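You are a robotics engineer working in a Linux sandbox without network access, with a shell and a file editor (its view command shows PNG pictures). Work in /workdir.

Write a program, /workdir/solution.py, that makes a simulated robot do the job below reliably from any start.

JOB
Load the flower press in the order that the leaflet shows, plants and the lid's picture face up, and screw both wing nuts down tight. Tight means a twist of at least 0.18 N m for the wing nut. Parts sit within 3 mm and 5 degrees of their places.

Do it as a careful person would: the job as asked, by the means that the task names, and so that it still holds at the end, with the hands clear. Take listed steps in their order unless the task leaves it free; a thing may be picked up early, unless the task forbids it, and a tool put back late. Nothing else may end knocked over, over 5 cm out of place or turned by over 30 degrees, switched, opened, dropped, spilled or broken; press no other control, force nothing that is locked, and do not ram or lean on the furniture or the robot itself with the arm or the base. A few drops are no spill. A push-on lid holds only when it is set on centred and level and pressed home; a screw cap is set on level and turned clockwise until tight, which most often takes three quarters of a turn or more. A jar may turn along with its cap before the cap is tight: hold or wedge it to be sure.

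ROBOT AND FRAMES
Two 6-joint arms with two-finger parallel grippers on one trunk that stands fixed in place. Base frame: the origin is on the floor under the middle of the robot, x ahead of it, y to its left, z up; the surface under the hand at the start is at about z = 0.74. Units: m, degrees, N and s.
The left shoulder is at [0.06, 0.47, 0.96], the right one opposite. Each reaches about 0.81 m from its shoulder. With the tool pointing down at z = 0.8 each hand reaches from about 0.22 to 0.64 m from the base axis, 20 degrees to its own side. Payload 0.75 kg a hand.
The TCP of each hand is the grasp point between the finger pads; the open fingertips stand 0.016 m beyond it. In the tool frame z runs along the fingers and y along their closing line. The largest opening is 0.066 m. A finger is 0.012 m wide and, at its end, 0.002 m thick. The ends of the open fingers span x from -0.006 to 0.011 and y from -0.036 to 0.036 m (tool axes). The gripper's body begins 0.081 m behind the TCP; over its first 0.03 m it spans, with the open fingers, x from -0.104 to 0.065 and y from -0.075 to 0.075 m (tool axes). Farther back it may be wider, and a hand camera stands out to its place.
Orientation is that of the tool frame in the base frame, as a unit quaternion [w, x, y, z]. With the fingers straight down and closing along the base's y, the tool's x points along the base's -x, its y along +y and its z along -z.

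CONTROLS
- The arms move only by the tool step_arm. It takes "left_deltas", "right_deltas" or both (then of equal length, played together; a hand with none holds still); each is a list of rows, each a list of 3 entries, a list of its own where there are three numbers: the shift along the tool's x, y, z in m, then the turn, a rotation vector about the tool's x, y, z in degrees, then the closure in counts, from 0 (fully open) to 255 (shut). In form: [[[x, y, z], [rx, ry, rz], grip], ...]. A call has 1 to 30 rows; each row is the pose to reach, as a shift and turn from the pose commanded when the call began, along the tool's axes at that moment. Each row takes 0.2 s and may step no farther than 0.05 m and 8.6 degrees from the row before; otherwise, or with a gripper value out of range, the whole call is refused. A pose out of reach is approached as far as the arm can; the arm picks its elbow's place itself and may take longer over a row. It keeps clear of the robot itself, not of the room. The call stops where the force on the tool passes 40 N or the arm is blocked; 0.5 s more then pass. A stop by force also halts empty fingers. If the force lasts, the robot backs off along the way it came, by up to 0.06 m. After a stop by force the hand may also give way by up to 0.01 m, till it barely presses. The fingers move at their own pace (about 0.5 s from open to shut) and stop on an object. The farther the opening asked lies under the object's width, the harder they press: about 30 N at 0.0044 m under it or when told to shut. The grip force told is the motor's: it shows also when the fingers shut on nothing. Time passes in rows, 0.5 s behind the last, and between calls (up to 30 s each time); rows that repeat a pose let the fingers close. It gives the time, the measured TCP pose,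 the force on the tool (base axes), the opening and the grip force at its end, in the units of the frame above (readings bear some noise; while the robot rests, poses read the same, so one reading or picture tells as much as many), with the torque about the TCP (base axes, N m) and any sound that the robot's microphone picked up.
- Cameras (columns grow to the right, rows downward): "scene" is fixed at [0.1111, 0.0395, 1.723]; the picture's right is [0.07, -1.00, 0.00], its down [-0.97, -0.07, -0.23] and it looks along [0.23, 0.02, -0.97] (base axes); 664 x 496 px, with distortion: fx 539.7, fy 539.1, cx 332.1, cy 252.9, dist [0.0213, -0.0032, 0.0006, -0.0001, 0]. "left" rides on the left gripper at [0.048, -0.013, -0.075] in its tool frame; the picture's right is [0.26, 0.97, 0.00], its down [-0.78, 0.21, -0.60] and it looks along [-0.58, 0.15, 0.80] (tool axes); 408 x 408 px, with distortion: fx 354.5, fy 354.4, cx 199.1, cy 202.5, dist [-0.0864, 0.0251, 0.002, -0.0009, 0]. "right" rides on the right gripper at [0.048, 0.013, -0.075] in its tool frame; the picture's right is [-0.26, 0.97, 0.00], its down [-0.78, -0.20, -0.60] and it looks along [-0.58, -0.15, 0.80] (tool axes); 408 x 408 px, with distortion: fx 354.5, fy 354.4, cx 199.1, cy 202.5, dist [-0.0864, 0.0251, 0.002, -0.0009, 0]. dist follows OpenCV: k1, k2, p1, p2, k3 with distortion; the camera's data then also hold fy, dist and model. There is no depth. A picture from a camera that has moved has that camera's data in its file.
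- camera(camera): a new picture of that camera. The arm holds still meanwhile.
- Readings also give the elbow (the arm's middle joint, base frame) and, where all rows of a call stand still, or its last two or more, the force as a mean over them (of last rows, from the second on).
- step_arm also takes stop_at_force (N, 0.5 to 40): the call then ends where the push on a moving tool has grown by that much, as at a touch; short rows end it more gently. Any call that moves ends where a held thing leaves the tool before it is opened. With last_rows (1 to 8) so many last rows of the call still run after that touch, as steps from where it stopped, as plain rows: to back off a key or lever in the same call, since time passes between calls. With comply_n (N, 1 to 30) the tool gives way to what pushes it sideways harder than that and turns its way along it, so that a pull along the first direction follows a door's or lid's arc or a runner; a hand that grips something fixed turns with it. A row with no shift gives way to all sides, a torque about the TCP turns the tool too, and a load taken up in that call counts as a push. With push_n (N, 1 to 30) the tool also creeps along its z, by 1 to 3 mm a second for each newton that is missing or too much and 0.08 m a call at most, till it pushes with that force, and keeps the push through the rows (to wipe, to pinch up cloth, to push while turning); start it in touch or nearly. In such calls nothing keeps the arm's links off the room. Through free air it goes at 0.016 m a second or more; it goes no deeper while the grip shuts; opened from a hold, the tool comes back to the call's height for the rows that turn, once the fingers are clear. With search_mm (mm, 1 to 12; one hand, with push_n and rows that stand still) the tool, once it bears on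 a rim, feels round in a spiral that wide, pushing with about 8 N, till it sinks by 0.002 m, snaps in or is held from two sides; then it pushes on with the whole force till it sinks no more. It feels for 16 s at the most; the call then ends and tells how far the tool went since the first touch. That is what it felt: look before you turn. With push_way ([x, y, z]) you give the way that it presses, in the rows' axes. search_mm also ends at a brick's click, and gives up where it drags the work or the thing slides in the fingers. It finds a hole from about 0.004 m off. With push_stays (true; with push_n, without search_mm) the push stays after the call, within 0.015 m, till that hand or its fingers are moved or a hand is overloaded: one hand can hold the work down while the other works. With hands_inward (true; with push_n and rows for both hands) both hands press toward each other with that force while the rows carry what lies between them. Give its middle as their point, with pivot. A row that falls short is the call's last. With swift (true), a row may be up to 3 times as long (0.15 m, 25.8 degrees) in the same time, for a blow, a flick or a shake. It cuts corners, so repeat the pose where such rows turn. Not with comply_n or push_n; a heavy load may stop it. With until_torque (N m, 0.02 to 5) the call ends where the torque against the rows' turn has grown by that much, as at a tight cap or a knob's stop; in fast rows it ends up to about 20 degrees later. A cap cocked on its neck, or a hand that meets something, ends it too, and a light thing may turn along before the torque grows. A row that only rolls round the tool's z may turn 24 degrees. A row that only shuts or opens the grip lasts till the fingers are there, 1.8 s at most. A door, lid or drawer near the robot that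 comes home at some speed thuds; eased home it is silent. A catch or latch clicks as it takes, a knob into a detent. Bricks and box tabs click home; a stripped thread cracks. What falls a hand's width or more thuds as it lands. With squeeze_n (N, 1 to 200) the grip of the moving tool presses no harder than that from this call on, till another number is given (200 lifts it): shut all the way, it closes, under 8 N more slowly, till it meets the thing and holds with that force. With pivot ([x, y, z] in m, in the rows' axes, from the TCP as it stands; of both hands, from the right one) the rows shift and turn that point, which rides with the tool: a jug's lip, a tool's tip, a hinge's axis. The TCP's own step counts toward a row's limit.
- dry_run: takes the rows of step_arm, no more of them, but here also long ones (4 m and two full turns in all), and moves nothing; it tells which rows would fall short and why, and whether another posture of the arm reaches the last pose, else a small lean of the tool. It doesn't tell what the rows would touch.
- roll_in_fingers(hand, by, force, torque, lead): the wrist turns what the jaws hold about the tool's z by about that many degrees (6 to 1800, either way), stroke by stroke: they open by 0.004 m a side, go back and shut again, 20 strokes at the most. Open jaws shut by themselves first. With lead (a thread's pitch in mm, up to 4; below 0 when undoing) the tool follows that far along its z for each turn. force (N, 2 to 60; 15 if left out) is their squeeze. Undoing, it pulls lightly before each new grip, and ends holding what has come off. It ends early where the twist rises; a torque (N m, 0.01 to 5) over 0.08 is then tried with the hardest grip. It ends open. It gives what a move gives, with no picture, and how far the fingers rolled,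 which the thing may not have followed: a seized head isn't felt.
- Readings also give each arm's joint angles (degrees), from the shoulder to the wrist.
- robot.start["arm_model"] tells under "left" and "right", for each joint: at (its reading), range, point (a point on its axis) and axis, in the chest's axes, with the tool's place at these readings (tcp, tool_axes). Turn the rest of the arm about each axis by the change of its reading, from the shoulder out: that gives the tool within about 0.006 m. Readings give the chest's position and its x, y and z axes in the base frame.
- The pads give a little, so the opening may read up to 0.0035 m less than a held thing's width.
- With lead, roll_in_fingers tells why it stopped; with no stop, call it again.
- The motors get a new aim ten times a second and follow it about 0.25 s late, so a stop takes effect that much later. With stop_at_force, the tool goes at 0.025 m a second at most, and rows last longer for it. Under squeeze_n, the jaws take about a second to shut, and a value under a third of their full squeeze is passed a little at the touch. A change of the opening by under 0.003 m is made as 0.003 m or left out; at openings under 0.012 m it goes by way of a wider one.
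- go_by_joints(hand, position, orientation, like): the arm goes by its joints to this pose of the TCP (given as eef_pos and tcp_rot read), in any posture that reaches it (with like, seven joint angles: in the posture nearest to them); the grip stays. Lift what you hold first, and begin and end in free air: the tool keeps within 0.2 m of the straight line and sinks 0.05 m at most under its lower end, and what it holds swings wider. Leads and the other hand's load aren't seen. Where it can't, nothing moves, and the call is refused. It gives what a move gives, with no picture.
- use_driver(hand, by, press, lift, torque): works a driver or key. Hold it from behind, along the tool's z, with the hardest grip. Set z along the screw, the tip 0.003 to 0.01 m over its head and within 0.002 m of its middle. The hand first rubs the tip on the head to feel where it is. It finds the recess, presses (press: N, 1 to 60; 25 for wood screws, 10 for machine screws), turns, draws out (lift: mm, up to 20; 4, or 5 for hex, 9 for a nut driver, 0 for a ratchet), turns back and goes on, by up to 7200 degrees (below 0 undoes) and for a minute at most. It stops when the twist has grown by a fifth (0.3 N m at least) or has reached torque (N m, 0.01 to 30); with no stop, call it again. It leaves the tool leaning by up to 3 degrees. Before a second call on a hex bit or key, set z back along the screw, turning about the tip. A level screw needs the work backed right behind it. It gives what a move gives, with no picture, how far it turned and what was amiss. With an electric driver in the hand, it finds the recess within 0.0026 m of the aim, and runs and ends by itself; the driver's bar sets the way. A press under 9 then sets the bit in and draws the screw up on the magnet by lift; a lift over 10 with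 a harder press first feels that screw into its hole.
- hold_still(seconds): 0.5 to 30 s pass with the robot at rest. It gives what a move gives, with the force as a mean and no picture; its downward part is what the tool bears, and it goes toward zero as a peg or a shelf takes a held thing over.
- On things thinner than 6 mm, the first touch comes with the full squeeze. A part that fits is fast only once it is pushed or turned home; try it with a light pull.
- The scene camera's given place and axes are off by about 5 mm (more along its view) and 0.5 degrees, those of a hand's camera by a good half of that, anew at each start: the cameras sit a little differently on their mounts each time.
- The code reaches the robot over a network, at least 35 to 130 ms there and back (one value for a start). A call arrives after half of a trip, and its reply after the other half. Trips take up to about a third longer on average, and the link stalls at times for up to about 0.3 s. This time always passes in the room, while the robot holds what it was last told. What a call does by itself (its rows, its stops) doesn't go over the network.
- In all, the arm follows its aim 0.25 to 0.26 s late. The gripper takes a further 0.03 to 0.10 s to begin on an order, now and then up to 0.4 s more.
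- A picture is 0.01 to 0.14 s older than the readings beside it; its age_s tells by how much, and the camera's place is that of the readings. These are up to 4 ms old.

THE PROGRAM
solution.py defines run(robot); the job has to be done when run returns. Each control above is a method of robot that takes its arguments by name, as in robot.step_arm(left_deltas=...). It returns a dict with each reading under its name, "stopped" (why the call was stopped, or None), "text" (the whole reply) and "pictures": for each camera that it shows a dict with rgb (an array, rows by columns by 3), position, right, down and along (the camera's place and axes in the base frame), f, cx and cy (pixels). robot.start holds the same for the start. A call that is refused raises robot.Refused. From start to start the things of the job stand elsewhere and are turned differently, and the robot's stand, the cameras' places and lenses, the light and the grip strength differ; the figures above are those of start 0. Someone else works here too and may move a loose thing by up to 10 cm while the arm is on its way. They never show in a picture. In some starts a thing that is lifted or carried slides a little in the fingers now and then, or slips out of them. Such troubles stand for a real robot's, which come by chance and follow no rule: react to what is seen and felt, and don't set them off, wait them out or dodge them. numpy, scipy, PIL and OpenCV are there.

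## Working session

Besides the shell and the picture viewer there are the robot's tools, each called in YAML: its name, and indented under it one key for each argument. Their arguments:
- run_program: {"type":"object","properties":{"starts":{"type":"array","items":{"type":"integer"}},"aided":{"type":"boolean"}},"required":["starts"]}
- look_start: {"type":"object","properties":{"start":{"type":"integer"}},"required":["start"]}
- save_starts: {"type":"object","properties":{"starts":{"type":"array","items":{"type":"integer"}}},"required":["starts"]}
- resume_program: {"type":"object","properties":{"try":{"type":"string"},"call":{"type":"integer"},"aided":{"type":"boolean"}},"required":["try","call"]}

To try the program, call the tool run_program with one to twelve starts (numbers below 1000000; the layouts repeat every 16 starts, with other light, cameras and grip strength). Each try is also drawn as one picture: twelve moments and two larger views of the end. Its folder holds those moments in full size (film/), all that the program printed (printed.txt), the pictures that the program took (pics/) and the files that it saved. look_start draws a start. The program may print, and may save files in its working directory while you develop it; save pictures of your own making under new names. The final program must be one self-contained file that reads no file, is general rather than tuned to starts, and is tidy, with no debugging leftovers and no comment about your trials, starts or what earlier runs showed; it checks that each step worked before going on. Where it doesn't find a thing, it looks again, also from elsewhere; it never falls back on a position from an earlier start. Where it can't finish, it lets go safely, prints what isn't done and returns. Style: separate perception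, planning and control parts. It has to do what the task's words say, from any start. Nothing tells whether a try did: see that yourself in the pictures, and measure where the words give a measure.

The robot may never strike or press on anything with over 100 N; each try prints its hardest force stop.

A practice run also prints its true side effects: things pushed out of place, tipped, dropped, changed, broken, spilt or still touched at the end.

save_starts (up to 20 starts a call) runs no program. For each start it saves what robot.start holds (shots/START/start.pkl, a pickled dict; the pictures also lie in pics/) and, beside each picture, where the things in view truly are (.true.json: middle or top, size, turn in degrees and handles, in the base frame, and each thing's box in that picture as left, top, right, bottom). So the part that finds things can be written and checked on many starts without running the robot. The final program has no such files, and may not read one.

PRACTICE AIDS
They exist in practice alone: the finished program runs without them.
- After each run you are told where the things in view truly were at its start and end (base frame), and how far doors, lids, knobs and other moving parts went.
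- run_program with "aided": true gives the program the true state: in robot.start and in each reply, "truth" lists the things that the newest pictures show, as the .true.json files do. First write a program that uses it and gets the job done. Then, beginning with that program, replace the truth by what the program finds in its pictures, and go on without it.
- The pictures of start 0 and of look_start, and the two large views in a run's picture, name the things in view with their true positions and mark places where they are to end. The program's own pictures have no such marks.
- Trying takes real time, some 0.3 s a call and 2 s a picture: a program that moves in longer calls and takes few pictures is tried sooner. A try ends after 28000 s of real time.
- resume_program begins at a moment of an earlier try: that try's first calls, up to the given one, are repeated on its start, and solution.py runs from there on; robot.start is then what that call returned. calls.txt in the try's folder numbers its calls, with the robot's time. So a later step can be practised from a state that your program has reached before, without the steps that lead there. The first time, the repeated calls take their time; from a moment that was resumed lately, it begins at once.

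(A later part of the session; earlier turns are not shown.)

```bash
cd /workdir && wc -l src/*.py && ls dev && cat dev/build.sh && cat src/90_job.py
```

```text
   214 src/00_head.py
   274 src/10_shapes.py
   367 src/20_belief.py
   202 src/30_find.py
   322 src/40_scene.py
   138 src/50_plan.py
   111 src/55_plan_plates.py
   233 src/57_plan_nuts.py
   215 src/70_control.py
   216 src/80_skills.py
   282 src/90_job.py
  2574 total
a1.py
a2.py
a3.py
b1.py
b2.py
build.sh
collect.py
ctl0.py
ctl1.py
dbg.py
e1.py
e2.py
e3.py
ed.py
env.py
kin0.py
lg.sh
lib0.py
mont.py
n1.py
nutposes.pkl
p1.py
p2.py
p3.py
p4.py
p5.py
p6.py
p7.py
q1.py
q2.py
q3.py
q4.py
q5.py
r.py
sv.py
t1.py
t2.py
t3.py
t4.py
t5.py
t5b.py
t6.py
tab.py
tab2.py
vis0.py
x1.py
x2.py
x3.py
x4.py
x5.py
x6.py
x7.py
y1.py
y2.py
#!/bin/bash
# usage: build.sh [extra dev files...]
cd /workdir; cat src/*.py "$@" > solution.py; python3 -c "import ast;ast.parse(open('/workdir/solution.py').read())" && wc -l solution.py


# ======================================================================================================
# The job
# ======================================================================================================

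PITCH = 0.001
SNUG = 0.15  # the twist beyond that of free running, in N m, at which a nut has come down
TIGHT = 0.28  # and that to which it is tightened; the job asks for 0.18
HOLD_DOWN, HOLD_FAST = 12, 20  # the push on the lid, in N, that keeps the press from turning along at these twists
LAST_WIND = -90 * DEG  # where a stroke ends
AWKWARD = 4.5  # the cost of a grip from which on a hand-over by way of a lay-by is considered
PATIENCE = 6  # so many mishaps in a row are borne


class Job(Worker):
    """Loads the press and closes it, one checked step at a time."""

    def __init__(self, robot):
        super().__init__(robot)
        self.examined, self.checked, self.running_twist = set(), False, [0.1]

    def left_to_do(self):
        """What is not done yet, in the leaflet's order."""
        scene = self.scene
        steps = ["put on the %s" % kind for kind in LEAFLET_ORDER[len(scene.stack):]]
        steps += ["tighten the %s wing nut" % SIDES[bolt] for bolt in (0, 1) if not self.is_tight(bolt)]
        steps += ["put the press back in its place"] * bool(scene.board and not self.press_at(np.eye(4)))
        return steps + ["check that the wing nuts hold"] * (not self.checked)

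    def is_tight(self, bolt):
        return bool(self.scene.tight) and self.scene.nut_on(bolt) in self.scene.tight

    def press_at(self, place):
        off = inverse(self.scene.kit() @ place) @ self.scene.base.pose()
        return np.linalg.norm(off[:2, 3]) < 1.6 * MM and abs(heading(off)) < 1.5 * DEG

    def work(self):
        """Go on until all is done. After a mishap: let go, look around afresh, and carry on from there."""
        mishaps = []
        while mishaps[-PATIENCE:] != [self.left_to_do()] * PATIENCE:
            try:
                self.examined.clear()
                self.survey(scatter=0.04 * bool(mishaps))
                for _ in range(40):
                    if not self.left_to_do():
                        return
                    self.step()
                raise Trouble("the work does not get on")
            except Trouble as trouble:
                print("Trying again, as", trouble)
                mishaps.append(self.left_to_do())
                self.recover()

    def step(self):
        if len(self.scene.stack) < len(LEAFLET_ORDER):
            self.step_plates()
        elif len(self.scene.tight) < 2:
            self.step_nuts()
        elif not self.press_at(np.eye(4)):
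            self.slide_press(np.eye(4))
        else:
            self.check_nuts()

    # ---------------------------------------------------------------------------------------------- plates

    def step_plates(self):
        """Load the next plate, or clear the way for it, or move it to where it is easier to load from."""
        scene, kind = self.scene, LEAFLET_ORDER[len(self.scene.stack)]
        on_press = intruders(scene, BASE, scene.top().pose())
        if on_press and on_press[-1].kind == kind and scene.seat(on_press[-1]):
            return None
        plates = [plate for plate in on_press or scene.loose(kind) if plate.kind == kind]
        free = [plate for plate in plates if not intruders(scene, plate.shape, plate.pose())]
        grips = {plate: plan_load(scene, plate) for plate in free}
        costs = {plate: grip.cost if grip else UNLOADABLE for plate, grip in grips.items()}
        plate = min(free, key=costs.get, default=None)
        if plate and costs[plate] > AWKWARD and self.put_aside(plate, costs[plate]):
            return self.survey()
        if plate and grips[plate]:
            return self.load(grips[plate], plate)
        in_the_way = [thing for plate in plates for thing in intruders(scene, plate.shape, plate.pose(), 0.015)]
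        askew = [plate for plate in scene.loose(*PLATES) if not on_rest(scene, plate)]
        for thing in on_press + in_the_way + sorted(askew, key=lambda plate: -plate.pose()[2, 3]):
            if self.put_aside(thing):
                return self.survey()
        raise Trouble("the %s is %s" % (kind, "out of reach" if plates else "not to be seen"))

    def put_aside(self, thing, limit=np.inf):
        """Move a thing to a free place. Tells whether there is a way to do so that costs less than a limit."""
        if thing.kind == "nut":
            self.examine(thing)
            return self.move_nut(thing, SIDES[0])
        grip = None if intruders(self.scene, thing.shape, thing.pose()) else plan_put_aside(self.scene, thing)
        if not grip or grip.cost >= limit:
            return False
        self.take(thing, grip)
        self.set_down(thing, grip)
        return True

    def load(self, grip, plate):
        """Thread a plate onto the bolts and leave it on the stack."""
        scene, arm, cameras = self.scene, self.arms[grip.side], [OTHER[grip.side], grip.side]
        seat, fall = inverse(scene.base.pose()) @ grip.goal, BOLT_Z - BASE_Z - scene.stack_height()
        self.take(plate, grip)
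        offsets = self.thread(plate, grip, raised(seat, fall), HOLES, 0.004,
                              lambda at: at[:, 2].max() < -1.2 * MM and np.abs(at[:, :2]).max() < 2.2 * MM)
        room_for_fingers = max(-apply(grip.tool, FINGERTIP)[2] - plate.shape.thickness + 0.003, 0.002)
        arm.slide(min(room_for_fingers - fall - offsets[:, 2].mean(), 0) * UP, 0.003)
        self.let_go(grip)
        plate.put(scene.base.pose() @ seat, SEATED, scene.base)
        arm.rise()
        self.watch(cameras, {plate: STILL, scene.base: NUDGE})
        if not scene.seat(plate):
            raise Trouble("the %s does not lie flat on the stack" % plate.kind)

    # ------------------------------------------------------------------------------------------------ nuts

    def step_nuts(self):
        """Stand the loose nuts up; then put them on, one by one; then tighten them."""
        scene, side = self.scene, turning_side(self.scene)
        for nut in scene.loose("nut"):
            if nut not in self.examined:
                self.examined.add(nut)
                return self.examine(nut)
        bare = [bolt for bolt in (0, 1) if not scene.nut_on(bolt)]
        if len(scene.loose("nut")) < len(bare):
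            raise Trouble("a wing nut is not to be seen")
        for nut in scene.loose("nut"):
            if not plan_nut_pick(scene, nut, side):
                if not self.move_nut(nut, side):
                    raise Trouble("a wing nut is out of reach")
                return None
        bolts = bare or [bolt for bolt in (0, 1) if not self.is_tight(bolt)]
        bolt = min(bolts, key=self.strayed)
        if self.strayed(bolt):
            return self.slide_press(plan_turning_place(scene, bolt))
        if bolt in bare:
            self.start_nut(scene.loose("nut")[0], bolt, side)
        return self.screw_down(bolt, side, 1.6 * MM if bolt in bare else -np.inf)

    def strayed(self, bolt):
        """Whether the press stands badly for work on a bolt."""
        scene = self.scene
        now, planned = scene.base.pose(), scene.kit() @ plan_turning_place(scene, bolt)
        return out_of_bounds(scene, bolt, now) > max(out_of_bounds(scene, bolt, planned) + 0.008, 0.003)

    def move_nut(self, nut, turner):
        """One pick and place toward having a nut upright for the hand that is to turn it. Tells if there is one."""
        grip = plan_nut_move(self.scene, nut, turner)
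        if grip:
            self.take(nut, grip)
            room = Room(self.scene, grip.side, other_arm=False)
            goals = upright_goals(room, turner, 28) if slant(grip.goal) < 45 * DEG else [(0, grip.goal)]
            goals = [(cost + fall / MM, raised(goal, fall)) for cost, goal in goals for fall in (0, 1.5 * MM, 4 * MM)]
            grip = next(set_downs(room, [Grip(grip.side, inverse(nut.local()), None, grip.width)], goals), None)
            if not grip:
                raise Trouble("a wing nut has turned in the fingers")
            self.set_down(nut, grip)
            self.examined.discard(nut)
        return bool(grip)

    def start_nut(self, nut, bolt, side):
        """Put a nut on its bolt, and turn it under a light push until the thread has taken."""
        scene, arm, grip = self.scene, self.arms[side], plan_nut_pick(self.scene, nut, side)
        self.take(nut, grip)
        self.thread(nut, grip, plan_nut_start(scene, nut, bolt, side), np.zeros((1, 3)), 0.0025,
                    lambda at: np.linalg.norm(at[0, :2]) < 2 * MM)
        self.park(OTHER[side])
        arm.swing(raised(turned(arm.hand.pose(), arm.wind() - LAST_WIND), -PITCH / 2), 4 * DEG, sink=0.004)
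        self.check_hold(grip)
        pose = nut.pose()
        self.let_go(grip)
        scene.drag_press(nut, bolt, pose)

    def grip_hub(self, nut, bolt, side):
        """Set the fingertips on the lid, with the wrist wound back, and shut them on the hub of a nut."""
        arm, grip = self.arms[side], plan_wound_grip(self.scene, nut, side)
        if np.linalg.norm(apply(arm.hand.pose(), FINGERTIP) - nut.pose()[:3, 3]) > 0.015:
            self.reach_for(nut, grip)
        else:
            arm.swing(nut.pose() @ grip.tool, 7 * DEG)
            self.scene.follow_nut(nut, bolt, self.rig.view(side))
            error = twist_to(nut.pose() @ grip.tool, arm.hand.pose())
            if np.linalg.norm(error[:2]) > 1.5 * MM or abs(error[5]) > 6 * DEG:
                arm.settle(nut.pose() @ grip.tool, 1.5 * MM)
        arm.set_gap(grip.width + 0.006)
        for _ in range(5):
            if arm.push() < 0.65 * HOLD_DOWN:
                arm.bear_on(HOLD_DOWN)
        self.clasp(grip, SQUEEZE["hardest"])
        return grip

    def screw_down(self, bolt, side, play):
        """Turn a nut down stroke by stroke, until it is tight or has only some play left under it."""
        scene, arm, nut = self.scene, self.arms[side], self.scene.nut_on(bolt)
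        for _ in range(18):
            grip = self.grip_hub(nut, bolt, side)
            wind, tight = arm.wind(), self.stroke(arm)
            self.check_hold(grip)
            pose = arm.hand.pose() @ inverse(grip.tool)
            pose[2, 3] = nut.pose()[2, 3] - PITCH * (wind - arm.wind()) / (2 * np.pi)
            scene.drag_press(nut, bolt, pose)
            self.let_go(grip, 0.006)
            arm.move(raised(arm.hand.pose(), 0.005), 0.003)
            arm.set_gap(WINGS_WIDTH + 0.016)
            if tight or scene.play_under(nut) < play:
                break
        else:
            raise Trouble("the nut does not get tight")
        arm.rise()
        arm.set_gap(OPEN_GAP)
        self.review_press(side)
        scene.mount(nut, bolt, pose)
        scene.tight += [nut] * tight

    def stroke(self, arm):
        """Turn the held nut as far as the wrist goes; once it resists, by small steps. Tells whether it is tight."""
        free = np.median(self.running_twist)
        try:
            while arm.twist() < free + SNUG:
                if arm.wind() < LAST_WIND + 4 * DEG:
                    self.running_twist.append(arm.twist())
                    return False
                arm.bear_on(HOLD_DOWN, min(arm.wind() - LAST_WIND, 65 * DEG), until_torque=SNUG)
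        except Stopped:
            pass
        arm.bear_on(HOLD_FAST)
        twists = [0.0]
        while arm.wind() > LAST_WIND - 50 * DEG and sum(twist > SNUG for twist in twists) < 10:
            arm.bear_on(HOLD_FAST, 2 * DEG if twists[-1] > SNUG else 5 * DEG)
            twists.append(arm.twist() - free)
            if min(twists[-2:]) > 0.8 * TIGHT and np.mean(twists[-2:]) > TIGHT:
                return True
        return False

    def check_nuts(self):
        """Look whether both nuts are down on the lid, and still stand as they were tightened."""
        scene = self.scene
        for nut in list(scene.tight):
            was = heading(nut.local())
            scene.tight.remove(nut)
            self.examine(nut)
            if nut.holder is not scene.base or scene.play_under(nut) > 3 * MM:
                raise Trouble("a wing nut binds before it is down")
            if abs(wrapped(heading(nut.local()) - was, np.pi)) < 18 * DEG:
                scene.tight.append(nut)
        self.checked = len(scene.tight) == 2

    def slide_press(self, place):
        """Take the press by its lid and slide it toward a place in the kit's frame, straightening it first."""
        scene, lid = self.scene, self.scene.stack[-1]
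        grip = plan_slide(scene, scene.kit() @ place)
        if not grip:
            raise Trouble("the press is out of reach")
        arm = self.arms[grip.side]
        self.reach_for(lid, grip)
        self.clasp(grip, SQUEEZE["lid"])
        self.origins.pop(grip.side)
        x, y = apply(inverse(scene.kit()), scene.base.pose()[:3, 3])[:2]
        straight, end = scene.kit() @ shift(x, np.clip(y, -LANE, LANE)), grip.goal @ inverse(lid.local())
        tool = inverse(scene.base.pose()) @ arm.hand.pose()
        for pose in (straight, end):
            arm.move(raised(pose @ tool, MM), 0.005)
            scene.move_press(arm.hand.pose() @ inverse(tool), 3)
        arm.settle(end @ tool, 0.8 * MM)
        scene.move_press(arm.hand.pose() @ inverse(tool), 2)
        self.let_go(grip)
        arm.rise()
        self.review_press(grip.side)


def run(robot):
    job = Job(robot)
    job.work()
    for side in SIDES:
        try:
            job.park(side)
        except Trouble as trouble:
            print("While clearing the hands:", trouble)
    left = job.left_to_do()
    print("Not done: %s." % "; ".join(left) if left else "The press is loaded and both wing nuts are tight.")
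```

```bash
cd /workdir && cat src/70_control.py && cat src/80_skills.py
```

```text
# ======================================================================================================
# Control: moving soft arms, and taking pictures
# ======================================================================================================

class Arm:
    """Drives one arm so that its readings come to wanted values, in spite of sag and friction."""

    FRICTION = np.array([0.25, 0.7, 0.45, 0.15, 0.2, 0.25]) * DEG
    SAG = np.array([0, -0.146, -0.18, 0, 0, 0]) * DEG  # for each N m of load
    ROWS = 24

    def __init__(self, rig, side):
        self.rig, self.side, self.hand = rig, side, rig.scene.hands[side]
        self.kinematics = self.hand.kinematics
        self.closure, self.bias = 0, np.zeros(6)
        self.command = self.kinematics.forward(self.hand.q)

    def _lead(self, q, way):
        return self.SAG * self.kinematics.load(q) + self.FRICTION * way + self.bias

    def send(self, poses, **options):
        """One call through these commanded poses."""
        steps = [inverse(self.command) @ pose for pose in poses]
        rows = [[step[:3, 3].round(6).tolist(), np.degrees(rotation_vector(step[:3, :3])).round(4).tolist(),
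                 self.closure] for step in steps]
        reply = self.rig.call("step_arm", **{self.side + "_deltas": rows}, **options)
        self.command = poses[-1]
        if reply["stopped"]:
            self.command, self.bias = self.kinematics.forward(self.hand.q), np.zeros(6)
            raise Stopped("the %s arm was %s" % (self.side, reply["stopped"]))
        if "out of reach" in reply["text"]:
            self.command = self.kinematics.forward(self.hand.q + self._lead(self.hand.q, 0))
            raise Trouble("the %s arm fell short of a pose" % self.side)

    def play(self, poses, **options):
        """Go through commanded poses, with steps put in where they lie far apart, and come to rest."""
        rows, before = [], self.command
        for pose in poses:
            step = twist_to(pose, before)
            count = int(max(np.linalg.norm(step[:3]) / 0.045, np.linalg.norm(step[3:]) / (8 * DEG))) + 1
            rows += [nudged(before, step * i / count) for i in range(1, count + 1)]
            before = pose
        rows.append(before)
        for first in range(0, len(rows), self.ROWS):
            self.send(rows[first:first + self.ROWS], **options)

    def follow(self, path, learn=True):
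        """Go through postures, and learn from where the arm comes to rest.

        A joint that has to turn is led by its friction; one that has not is left slack, so that it sticks.
        """
        poses, before, way = [], self.hand.q, np.zeros(6)
        for q in path:
            way = np.clip(way + (q - before) / (0.02 * DEG), -1, 1)
            poses.append(self.kinematics.forward(q + self._lead(q, way)))
            before = q
        self.play(poses)
        if learn:
            short = np.clip(before - self.hand.q, -3 * DEG, 3 * DEG)
            self.bias += np.where(np.abs(short) > self.FRICTION, 0.8, 0.45) * short

    def sweep(self, stops):
        """Go to postures in turn, with all joints turning evenly."""
        path, start = [], self.hand.q
        for end in stops:
            length = np.linalg.norm(self.kinematics.forward(end)[:3, 3] - self.kinematics.forward(start)[:3, 3])
            path += list(between(start, end, eased(2 + max(length / 0.025, np.linalg.norm(end - start) / (5 * DEG)))))
            start = end
        self.follow(path)

    def travel(self, goal):
        """Go to a posture by a free way."""
        self.sweep(Room(self.rig.scene, self.side).route(goal))

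    def postures(self, tools):
        path = [self.hand.posture(tool, margin=-1.0) for tool in tools]
        if any(q is None for q in path):
            raise Trouble("the %s arm cannot reach" % self.side)
        return path

    def go_to(self, tool):
        """Take the tool to a true pose by a free way."""
        self.travel(self.postures([tool])[0])

    def move(self, tool, pace=0.008):
        """Take the tool straight to a true pose, by about pace metres a row."""
        start = self.hand.pose()
        step = twist_to(tool, start)
        count = 1 + max(np.linalg.norm(step[:3]) / pace, np.linalg.norm(step[3:]) / (4 * DEG))
        self.follow(self.postures([nudged(start, step * share) for share in eased(count)]))

    def settle(self, tool, within=1.2 * MM):
        """Go slowly to a true pose nearby, and again while friction leaves the tool short of it."""
        for _ in range(4):
            self.move(tool, 0.003)
            error = twist_to(tool, self.hand.pose())
            if np.linalg.norm(error[:3]) < within and np.linalg.norm(error[3:]) < 2 * DEG:
                return

    def rise(self, height=0.05):
        """Take the tool up, and toward the shoulder as far as its reach asks for that."""
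        tool = self.hand.pose()
        inward = unit((self.kinematics.shoulder - tool[:3, 3]) * [1, 1, 0])
        goals = [frame(origin=height * (UP + share * inward)) @ tool for share in (0, 0.1, 0.3, 0.6)]
        self.move(next((goal for goal in goals if self.hand.posture(goal, margin=-0.5) is not None), goals[-1]))

    def wind(self):
        return self.kinematics.wind(self.hand.q)

    def swing(self, end, rate, sink=0.0):
        """Roll the tool about the upright through the fingertips to a true pose, told to stand lower by sink."""
        start = self.hand.pose()
        angle = self.wind() - self.kinematics.wind(self.postures([end])[0])
        step, count = twist_to(turned(end, -angle), start), int(abs(angle) / rate) + 1
        shares = np.r_[np.arange(1, count + 1) / count, 1]
        self.follow(self.postures([raised(turned(nudged(start, step * share), angle * share), -sink)
                                   for share in shares]), learn=False)

    def bear_on(self, push, angle=0.0, **options):
        """Push down toward a force, and roll clockwise by an angle about the upright through the fingertips.

        Only changes are added to the command, so that the push is kept up in spite of the joints' friction.
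        """
        q, start = self.hand.q, self.hand.pose()
        lean = self.SAG * self.kinematics.jacobian(q)[2] * 0.7 * (push - self.push())
        lead, count = self.kinematics.posture(self.command) - q + lean, int(angle / (4 * DEG)) + 1
        path = self.postures([turned(start, angle * share) for share in np.arange(1, count + 1) / count])
        self.play([self.kinematics.forward(q + lead) for q in path + path[-1:]], **options)

    def push(self):
        return self.rig.reply[self.side + "_ft_force"][2]

    def twist(self):
        """The torque with which the work resists a clockwise turn, the wrist's friction included."""
        return self.rig.reply[self.side + "_ft_torque"][2]

    def as_commanded(self, twist):
        """The change of the command that truly moves the tool by this twist."""
        q = self.hand.q
        true = self.kinematics.jacobian(self.hand.true_joints(q))
        return self.kinematics.jacobian(q) @ np.linalg.solve(true, twist)

    def slide(self, offset, pace=0.004, **options):
        """Shift the command without turning it, which disturbs the arm least."""
        step = np.r_[self.as_commanded(np.r_[offset, 0, 0, 0])[:3], 0, 0, 0]
        self.play([nudged(self.command, step * share) for share in eased(1 + np.linalg.norm(offset) / pace)], **options)

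    def way_down(self, tool=None):
        """The step for each unit of height on the line along which the tool is lowered, and the directions out from
        the shoulder and across. The line slants, so that every big joint has to turn and none of them sticks."""
        outward = unit(((self.command if tool is None else tool)[:3, 3] - self.kinematics.shoulder) * [1, 1, 0])
        return UP - 0.3 * outward, outward, np.cross(UP, outward)

    def off_aim(self, misses):
        """How badly some points miss their places, as a share of what friction lets be expected."""
        line, outward, across = self.way_down()
        level = misses - np.outer(misses[:, 2], line)
        return max(np.hypot(level @ outward / 0.75, level @ across / 0.5).max(), np.abs(misses[:, 2]).max() / 1.7) / MM

    def home_in(self, tool, points):
        """Come down the slanted line onto a true pose, until some points of the tool frame stand at their places.

        Friction leaves the joints the same way behind after the same approach, so each approach corrects the last.
        """
        line, _, across = self.way_down()
        approach = [0.020 * line + aside * across for aside in (0.007, 0.007, 0.002)]
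        approach += [height * line for height in np.linspace(0.020, 0, 6)]
        for attempt in range(8):
            error = twist_to(tool, self.hand.pose())
            misses = apply(tool, points) - apply(self.hand.pose(), points)
            if attempt and self.off_aim(misses) < 0.7 + 0.1 * attempt:
                return
            askew = self.off_aim(misses - misses.mean(0)) > 0.65 or np.linalg.norm(error[3:]) > 1.5 * DEG
            change = self.as_commanded(error) if askew else self.as_commanded(np.r_[misses.mean(0), 0, 0, 0])
            change *= np.repeat([1, askew], 3) * (1.0 if np.abs(misses).max() > 1.5 * MM else 0.6)
            start, goal = raised(self.command, 0.012), nudged(self.command, change)
            if askew:
                self.play([start, raised(goal, 0.016)])
            self.play([raised(goal, 0.016) if askew else start] + [frame(origin=offset) @ goal for offset in approach])

    def set_gap(self, gap, squeeze=200):
        """Open or shut the fingers; with a gap of 0 they hold what they meet with this force."""
        self.closure = int(np.clip(round((OPEN_GAP - gap) / (0.2615 * MM)), 0, 255))
        self.send([self.command] * 3, squeeze_n=squeeze)


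def eased(count):
    """Shares of a way, for about that many rows that start and end gently."""
    shares = np.arange(1, int(count) + 1) / int(count)
    return shares * shares * (3 - 2 * shares)


class Rig:
    """The robot: passes calls on and keeps the scene's hands in step with the readings."""

    def __init__(self, robot):
        self.robot, self.scene, self.reply = robot, Scene(robot.start), robot.start
        self.arms = {side: Arm(self, side) for side in SIDES}

    def call(self, name, **arguments):
        try:
            self.reply = getattr(self.robot, name)(**arguments)
        except self.robot.Refused as refusal:
            raise Trouble("%s was refused: %s" % (name, refusal))
        for side, hand in self.scene.hands.items():
            hand.moved_to(hand.kinematics.read(self.reply, side), self.reply[side + "_finger_gap"])
        return self.reply

    def view(self, name):
        return View(self.robot.camera(camera=name)["pictures"][name], self.scene.cameras[name])

    def look(self, name, **options):
        return self.scene.register(self.view(name), **options)


# ======================================================================================================
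# Control II: skills, each of which looks whether it has worked
# ======================================================================================================

SQUEEZE = {"card": 7, "pansy": 4, "fern": 4, "lid": 30, "nut": 15, "hardest": 200}  # N
NUDGE = spread((1.5, 1.5, 0.05), (0.05, 0.05, 0.8))  # how far a lying thing may move unseen
SLIP = spread(1.2, 2)  # and a held one
STILL = np.zeros(6)
HOVER = 0.0035  # how high over the bolts' tips a thing is aimed
TRIALS = np.array([(0, 0), (0, 0), (0, -0.7), (0, 0.7), (-0.7, 0), (0.7, 0)]) * MM  # and how far off them


class Worker:
    """Looks around, and takes things up and puts them down."""

    def __init__(self, robot):
        self.rig = Rig(robot)
        self.scene, self.arms = self.rig.scene, self.rig.arms
        self.origins = {}  # for each hand that holds something, the tool's pose at which it may let go

    def watch(self, cameras, doubts):
        self.scene.follow([self.rig.view(name) for name in cameras], doubts)

    def park(self, side):
        goal = parking_posture(self.scene, side)
        if np.abs(goal - self.arms[side].hand.q).max() > 4 * DEG:
            self.arms[side].travel(goal)

    def face(self, side, points, distances, elevations, liking=None):
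        """Bring a hand's camera to a place from which it sees some points. Tells whether there is such a place."""
        goal = viewpoint(Room(self.scene, side), points, distances, elevations, liking)
        if goal is not None:
            self.arms[side].travel(goal)
        return goal is not None

    def find_kit(self):
        """Look for the kit from the scene camera, and else from the hands."""
        for camera in ("scene",) + SIDES:
            if camera in SIDES:
                self.face(camera, ring(0.3, 12, BOARD_Z) + [*WORK_MIDDLE, 0], (0.45, 0.5, 0.55), (55, 65, 75))
            view = self.rig.view(camera)
            if self.scene.find_kit(view):
                self.scene.find_resting_plates(self.scene.sight(view))
            if camera in SIDES:
                self.park(camera)
            if self.scene.board:
                return
        raise Trouble("the flower press is not to be seen")

    def survey(self, scatter=0.0):
        """Find everything afresh, from several places; scatter shifts these places at random."""
        scene, sights = self.scene, []

        def look(camera):
            view = self.rig.view(camera)
            if scene.register(view) or not scene.vague(view.camera):
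                sights.append(scene.sight(view))

        for side in SIDES:
            self.park(side)
        if not scene.board:
            self.find_kit()
        look("scene")
        for side in SIDES:
            for points, distances, elevations in survey_views(scene, side, scatter):
                if self.face(side, points, distances, elevations):
                    look(side)
            self.park(side)
        if not scene.find_press(sights):
            raise Trouble("the press is not to be seen")
        if len(scene.stack) < len(LEAFLET_ORDER):
            scene.find_plates(sights)
        scene.find_nuts(sights)

    def examine(self, nut):
        """Look at a nut closely, from two sides."""
        spot = apply(nut.pose(), NUT.middle)
        side = min(SIDES, key=lambda side: self.scene.hands[side].distance(spot))
        self.park(OTHER[side])
        sights = []

        def apart(camera):
            return sum(-0.5 * abs(np.arccos(camera[:3, 2] @ sight.to_camera[2, :3] * 0.999) - 0.8) for sight in sights)

        for elevations in ((35, 45), (45, 60, 75)):
            if (self.face(side, spot + ring(0.02, 8), (0.17, 0.21, 0.26), elevations, apart)
                    or self.face(side, spot + ring(0.02, 8), (0.3, 0.36), (35, 50, 65), apart)):
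                view = self.rig.view(side)
                self.scene.register(view, without=[nut])
                sights.append(self.scene.sight(view))
        self.scene.examine_nut(nut, sights)
        self.rig.look(side)

    def review_press(self, side):
        """Stand back and find the press again, which may have turned or slid."""
        scene = self.scene
        self.face(side, apply(scene.base.pose(), BASE.rim), (0.26, 0.32, 0.38), (45, 60))
        views = [self.rig.view(camera) for camera in (side, "scene")]
        for view in views:
            scene.register(view, without=scene.press())
        if not scene.find_press([scene.sight(view) for view in views]):
            raise Trouble("the press is not where it was")

    def reach_for(self, thing, grip):
        """Bring the open fingers around a thing, looking at it on the way down."""
        arm, moving = self.arms[grip.side], self.scene.base if thing.holder else thing
        self.park(OTHER[grip.side])
        arm.go_to(raised(thing.pose() @ grip.tool, 0.045))
        arm.set_gap(min(grip.width + LEEWAY, OPEN_GAP))
        self.watch([grip.side, "scene"], {moving: NUDGE})
        arm.move(raised(thing.pose() @ grip.tool, 0.020))
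        self.watch([grip.side], {moving: 0.3 * NUDGE})
        arm.move(raised(thing.pose() @ grip.tool, 0.005), 0.004)
        arm.settle(thing.pose() @ grip.tool)
        self.rig.look(grip.side)

    def clasp(self, grip, squeeze):
        self.origins[grip.side] = self.arms[grip.side].hand.pose()
        self.arms[grip.side].set_gap(0, squeeze)
        self.check_hold(grip)

    def check_hold(self, grip):
        if abs(self.arms[grip.side].hand.gap - grip.width) > 0.004:
            raise Trouble("the %s hand does not hold what it should" % grip.side)

    def let_go(self, grip, room=0.016):
        self.arms[grip.side].set_gap(min(grip.width + room, OPEN_GAP))
        self.origins.pop(grip.side, None)

    def take(self, thing, grip):
        """Lift a loose thing, and see how it sits in the fingers."""
        arm = self.arms[grip.side]
        self.reach_for(thing, grip)
        self.clasp(grip, SQUEEZE[thing.kind])
        thing.put(thing.pose(), spread(2, 6) if thing.kind == "nut" else spread(1.5, 2), arm.hand)
        self.rig.look(grip.side)
        arm.rise(0.045)
        self.check_hold(grip)
        self.watch([grip.side], {thing: SLIP})

    def set_down(self, thing, grip):
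        """Lower a held thing until it touches the floor at its goal, and leave it there."""
        arm = self.arms[grip.side]
        arm.go_to(raised(grip.goal @ inverse(thing.local()), 0.04))
        self.check_hold(grip)
        self.watch([grip.side], {thing: SLIP})
        tool = raised(grip.goal @ inverse(thing.local()), MM)
        arm.move(raised(tool, 0.008))
        arm.settle(tool, 2 * MM)
        self.let_go(grip)
        thing.put(grip.goal, spread(3, 10) if thing.kind == "nut" else spread((2, 2, 0.3), (0.3, 0.2, 1.5)))
        arm.rise()
        arm.set_gap(OPEN_GAP)

    def hold_over_bolts(self, thing, grip, place, bores):
        """Bring the bores of a held thing to just above the bolts, on the line down, while the other hand watches.

        The place is the thing's pose in the base's frame when it is level with the bolts' tips.
        """
        scene, arm, cameras = self.scene, self.arms[grip.side], [grip.side, OTHER[grip.side]]

        def tool(height):
            level = scene.base.pose() @ place @ inverse(thing.local())
            line, outward, _ = arm.way_down(level)
            return frame(origin=height * line - 0.3 * MM * outward) @ level

        if np.linalg.norm((tool(0) - arm.hand.pose())[:3, 3]) > 0.035:
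            arm.go_to(tool(0.024))
            if not self.face(cameras[1], *watching_view(thing, scene.base.pose() @ place)):
                raise Trouble("the bolts cannot be watched")
        self.check_hold(grip)
        self.watch(cameras, {scene.base: NUDGE, thing: SLIP})
        arm.move(tool(HOVER + 0.003), 0.005)
        for attempt in range(6):
            arm.home_in(tool(HOVER), apply(thing.local(), bores))
            self.watch(cameras, {thing: 0.25 * SLIP})
            misses = apply(thing.pose(), bores) - apply(tool(HOVER) @ thing.local(), bores)
            if arm.off_aim(misses) < 1.15 + 0.15 * attempt:
                return
        raise Trouble("the %s does not come to rest over the bolts" % thing.kind)

    def thread(self, thing, grip, place, bores, depth, gone_on):
        """Lower the bores of a held thing by a depth over the bolts' tips, and try again until their offsets from
        the tips tell that it has gone on. Gives these offsets."""
        scene, arm = self.scene, self.arms[grip.side]

        def offsets():
            return apply(inverse(scene.base.pose()) @ thing.pose(), bores) - apply(place, bores)

        for x, y in TRIALS:
            self.hold_over_bolts(thing, grip, shift(x, y) @ place, bores)
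            origin = self.origins.pop(grip.side)  # what may be on the bolts is let go there after a mishap
            arm.slide(-(depth + offsets()[:, 2].mean()) * arm.way_down()[0], 0.003)
            self.watch([grip.side, OTHER[grip.side]], {thing: SLIP, scene.base: 0.4 * NUDGE})
            if gone_on(offsets()):
                return offsets()
            arm.play([frame(origin=0.008 * arm.way_down()[0]) @ raised(arm.command, rise) for rise in (0, 0.012)])
            self.origins[grip.side] = origin
        raise Trouble("the %s does not go onto the bolts" % thing.kind)

    def recover(self):
        """Put back whatever is in the hands, open them and take them up."""
        for side, arm in self.arms.items():
            origin = self.origins.pop(side, None)
            steps = [arm.rise, lambda: arm.go_to(raised(origin, 0.04)), lambda: arm.move(raised(origin, 0.002), 0.004)]
            away = origin is not None and np.linalg.norm((origin - arm.hand.pose())[:3, 3]) > 0.008
            opened = arm.hand.gap + 0.016 if arm.hand.gap > 0.003 else 0.0
            steps = steps * bool(away and opened) + [lambda: arm.set_gap(opened), arm.rise, lambda: arm.set_gap(OPEN_GAP)]
            for step in steps:
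                try:
                    step()
                except Trouble as trouble:
                    print("While letting go:", trouble)
            self.scene.pieces = [thing for thing in self.scene.pieces if thing.holder is not arm.hand]
```

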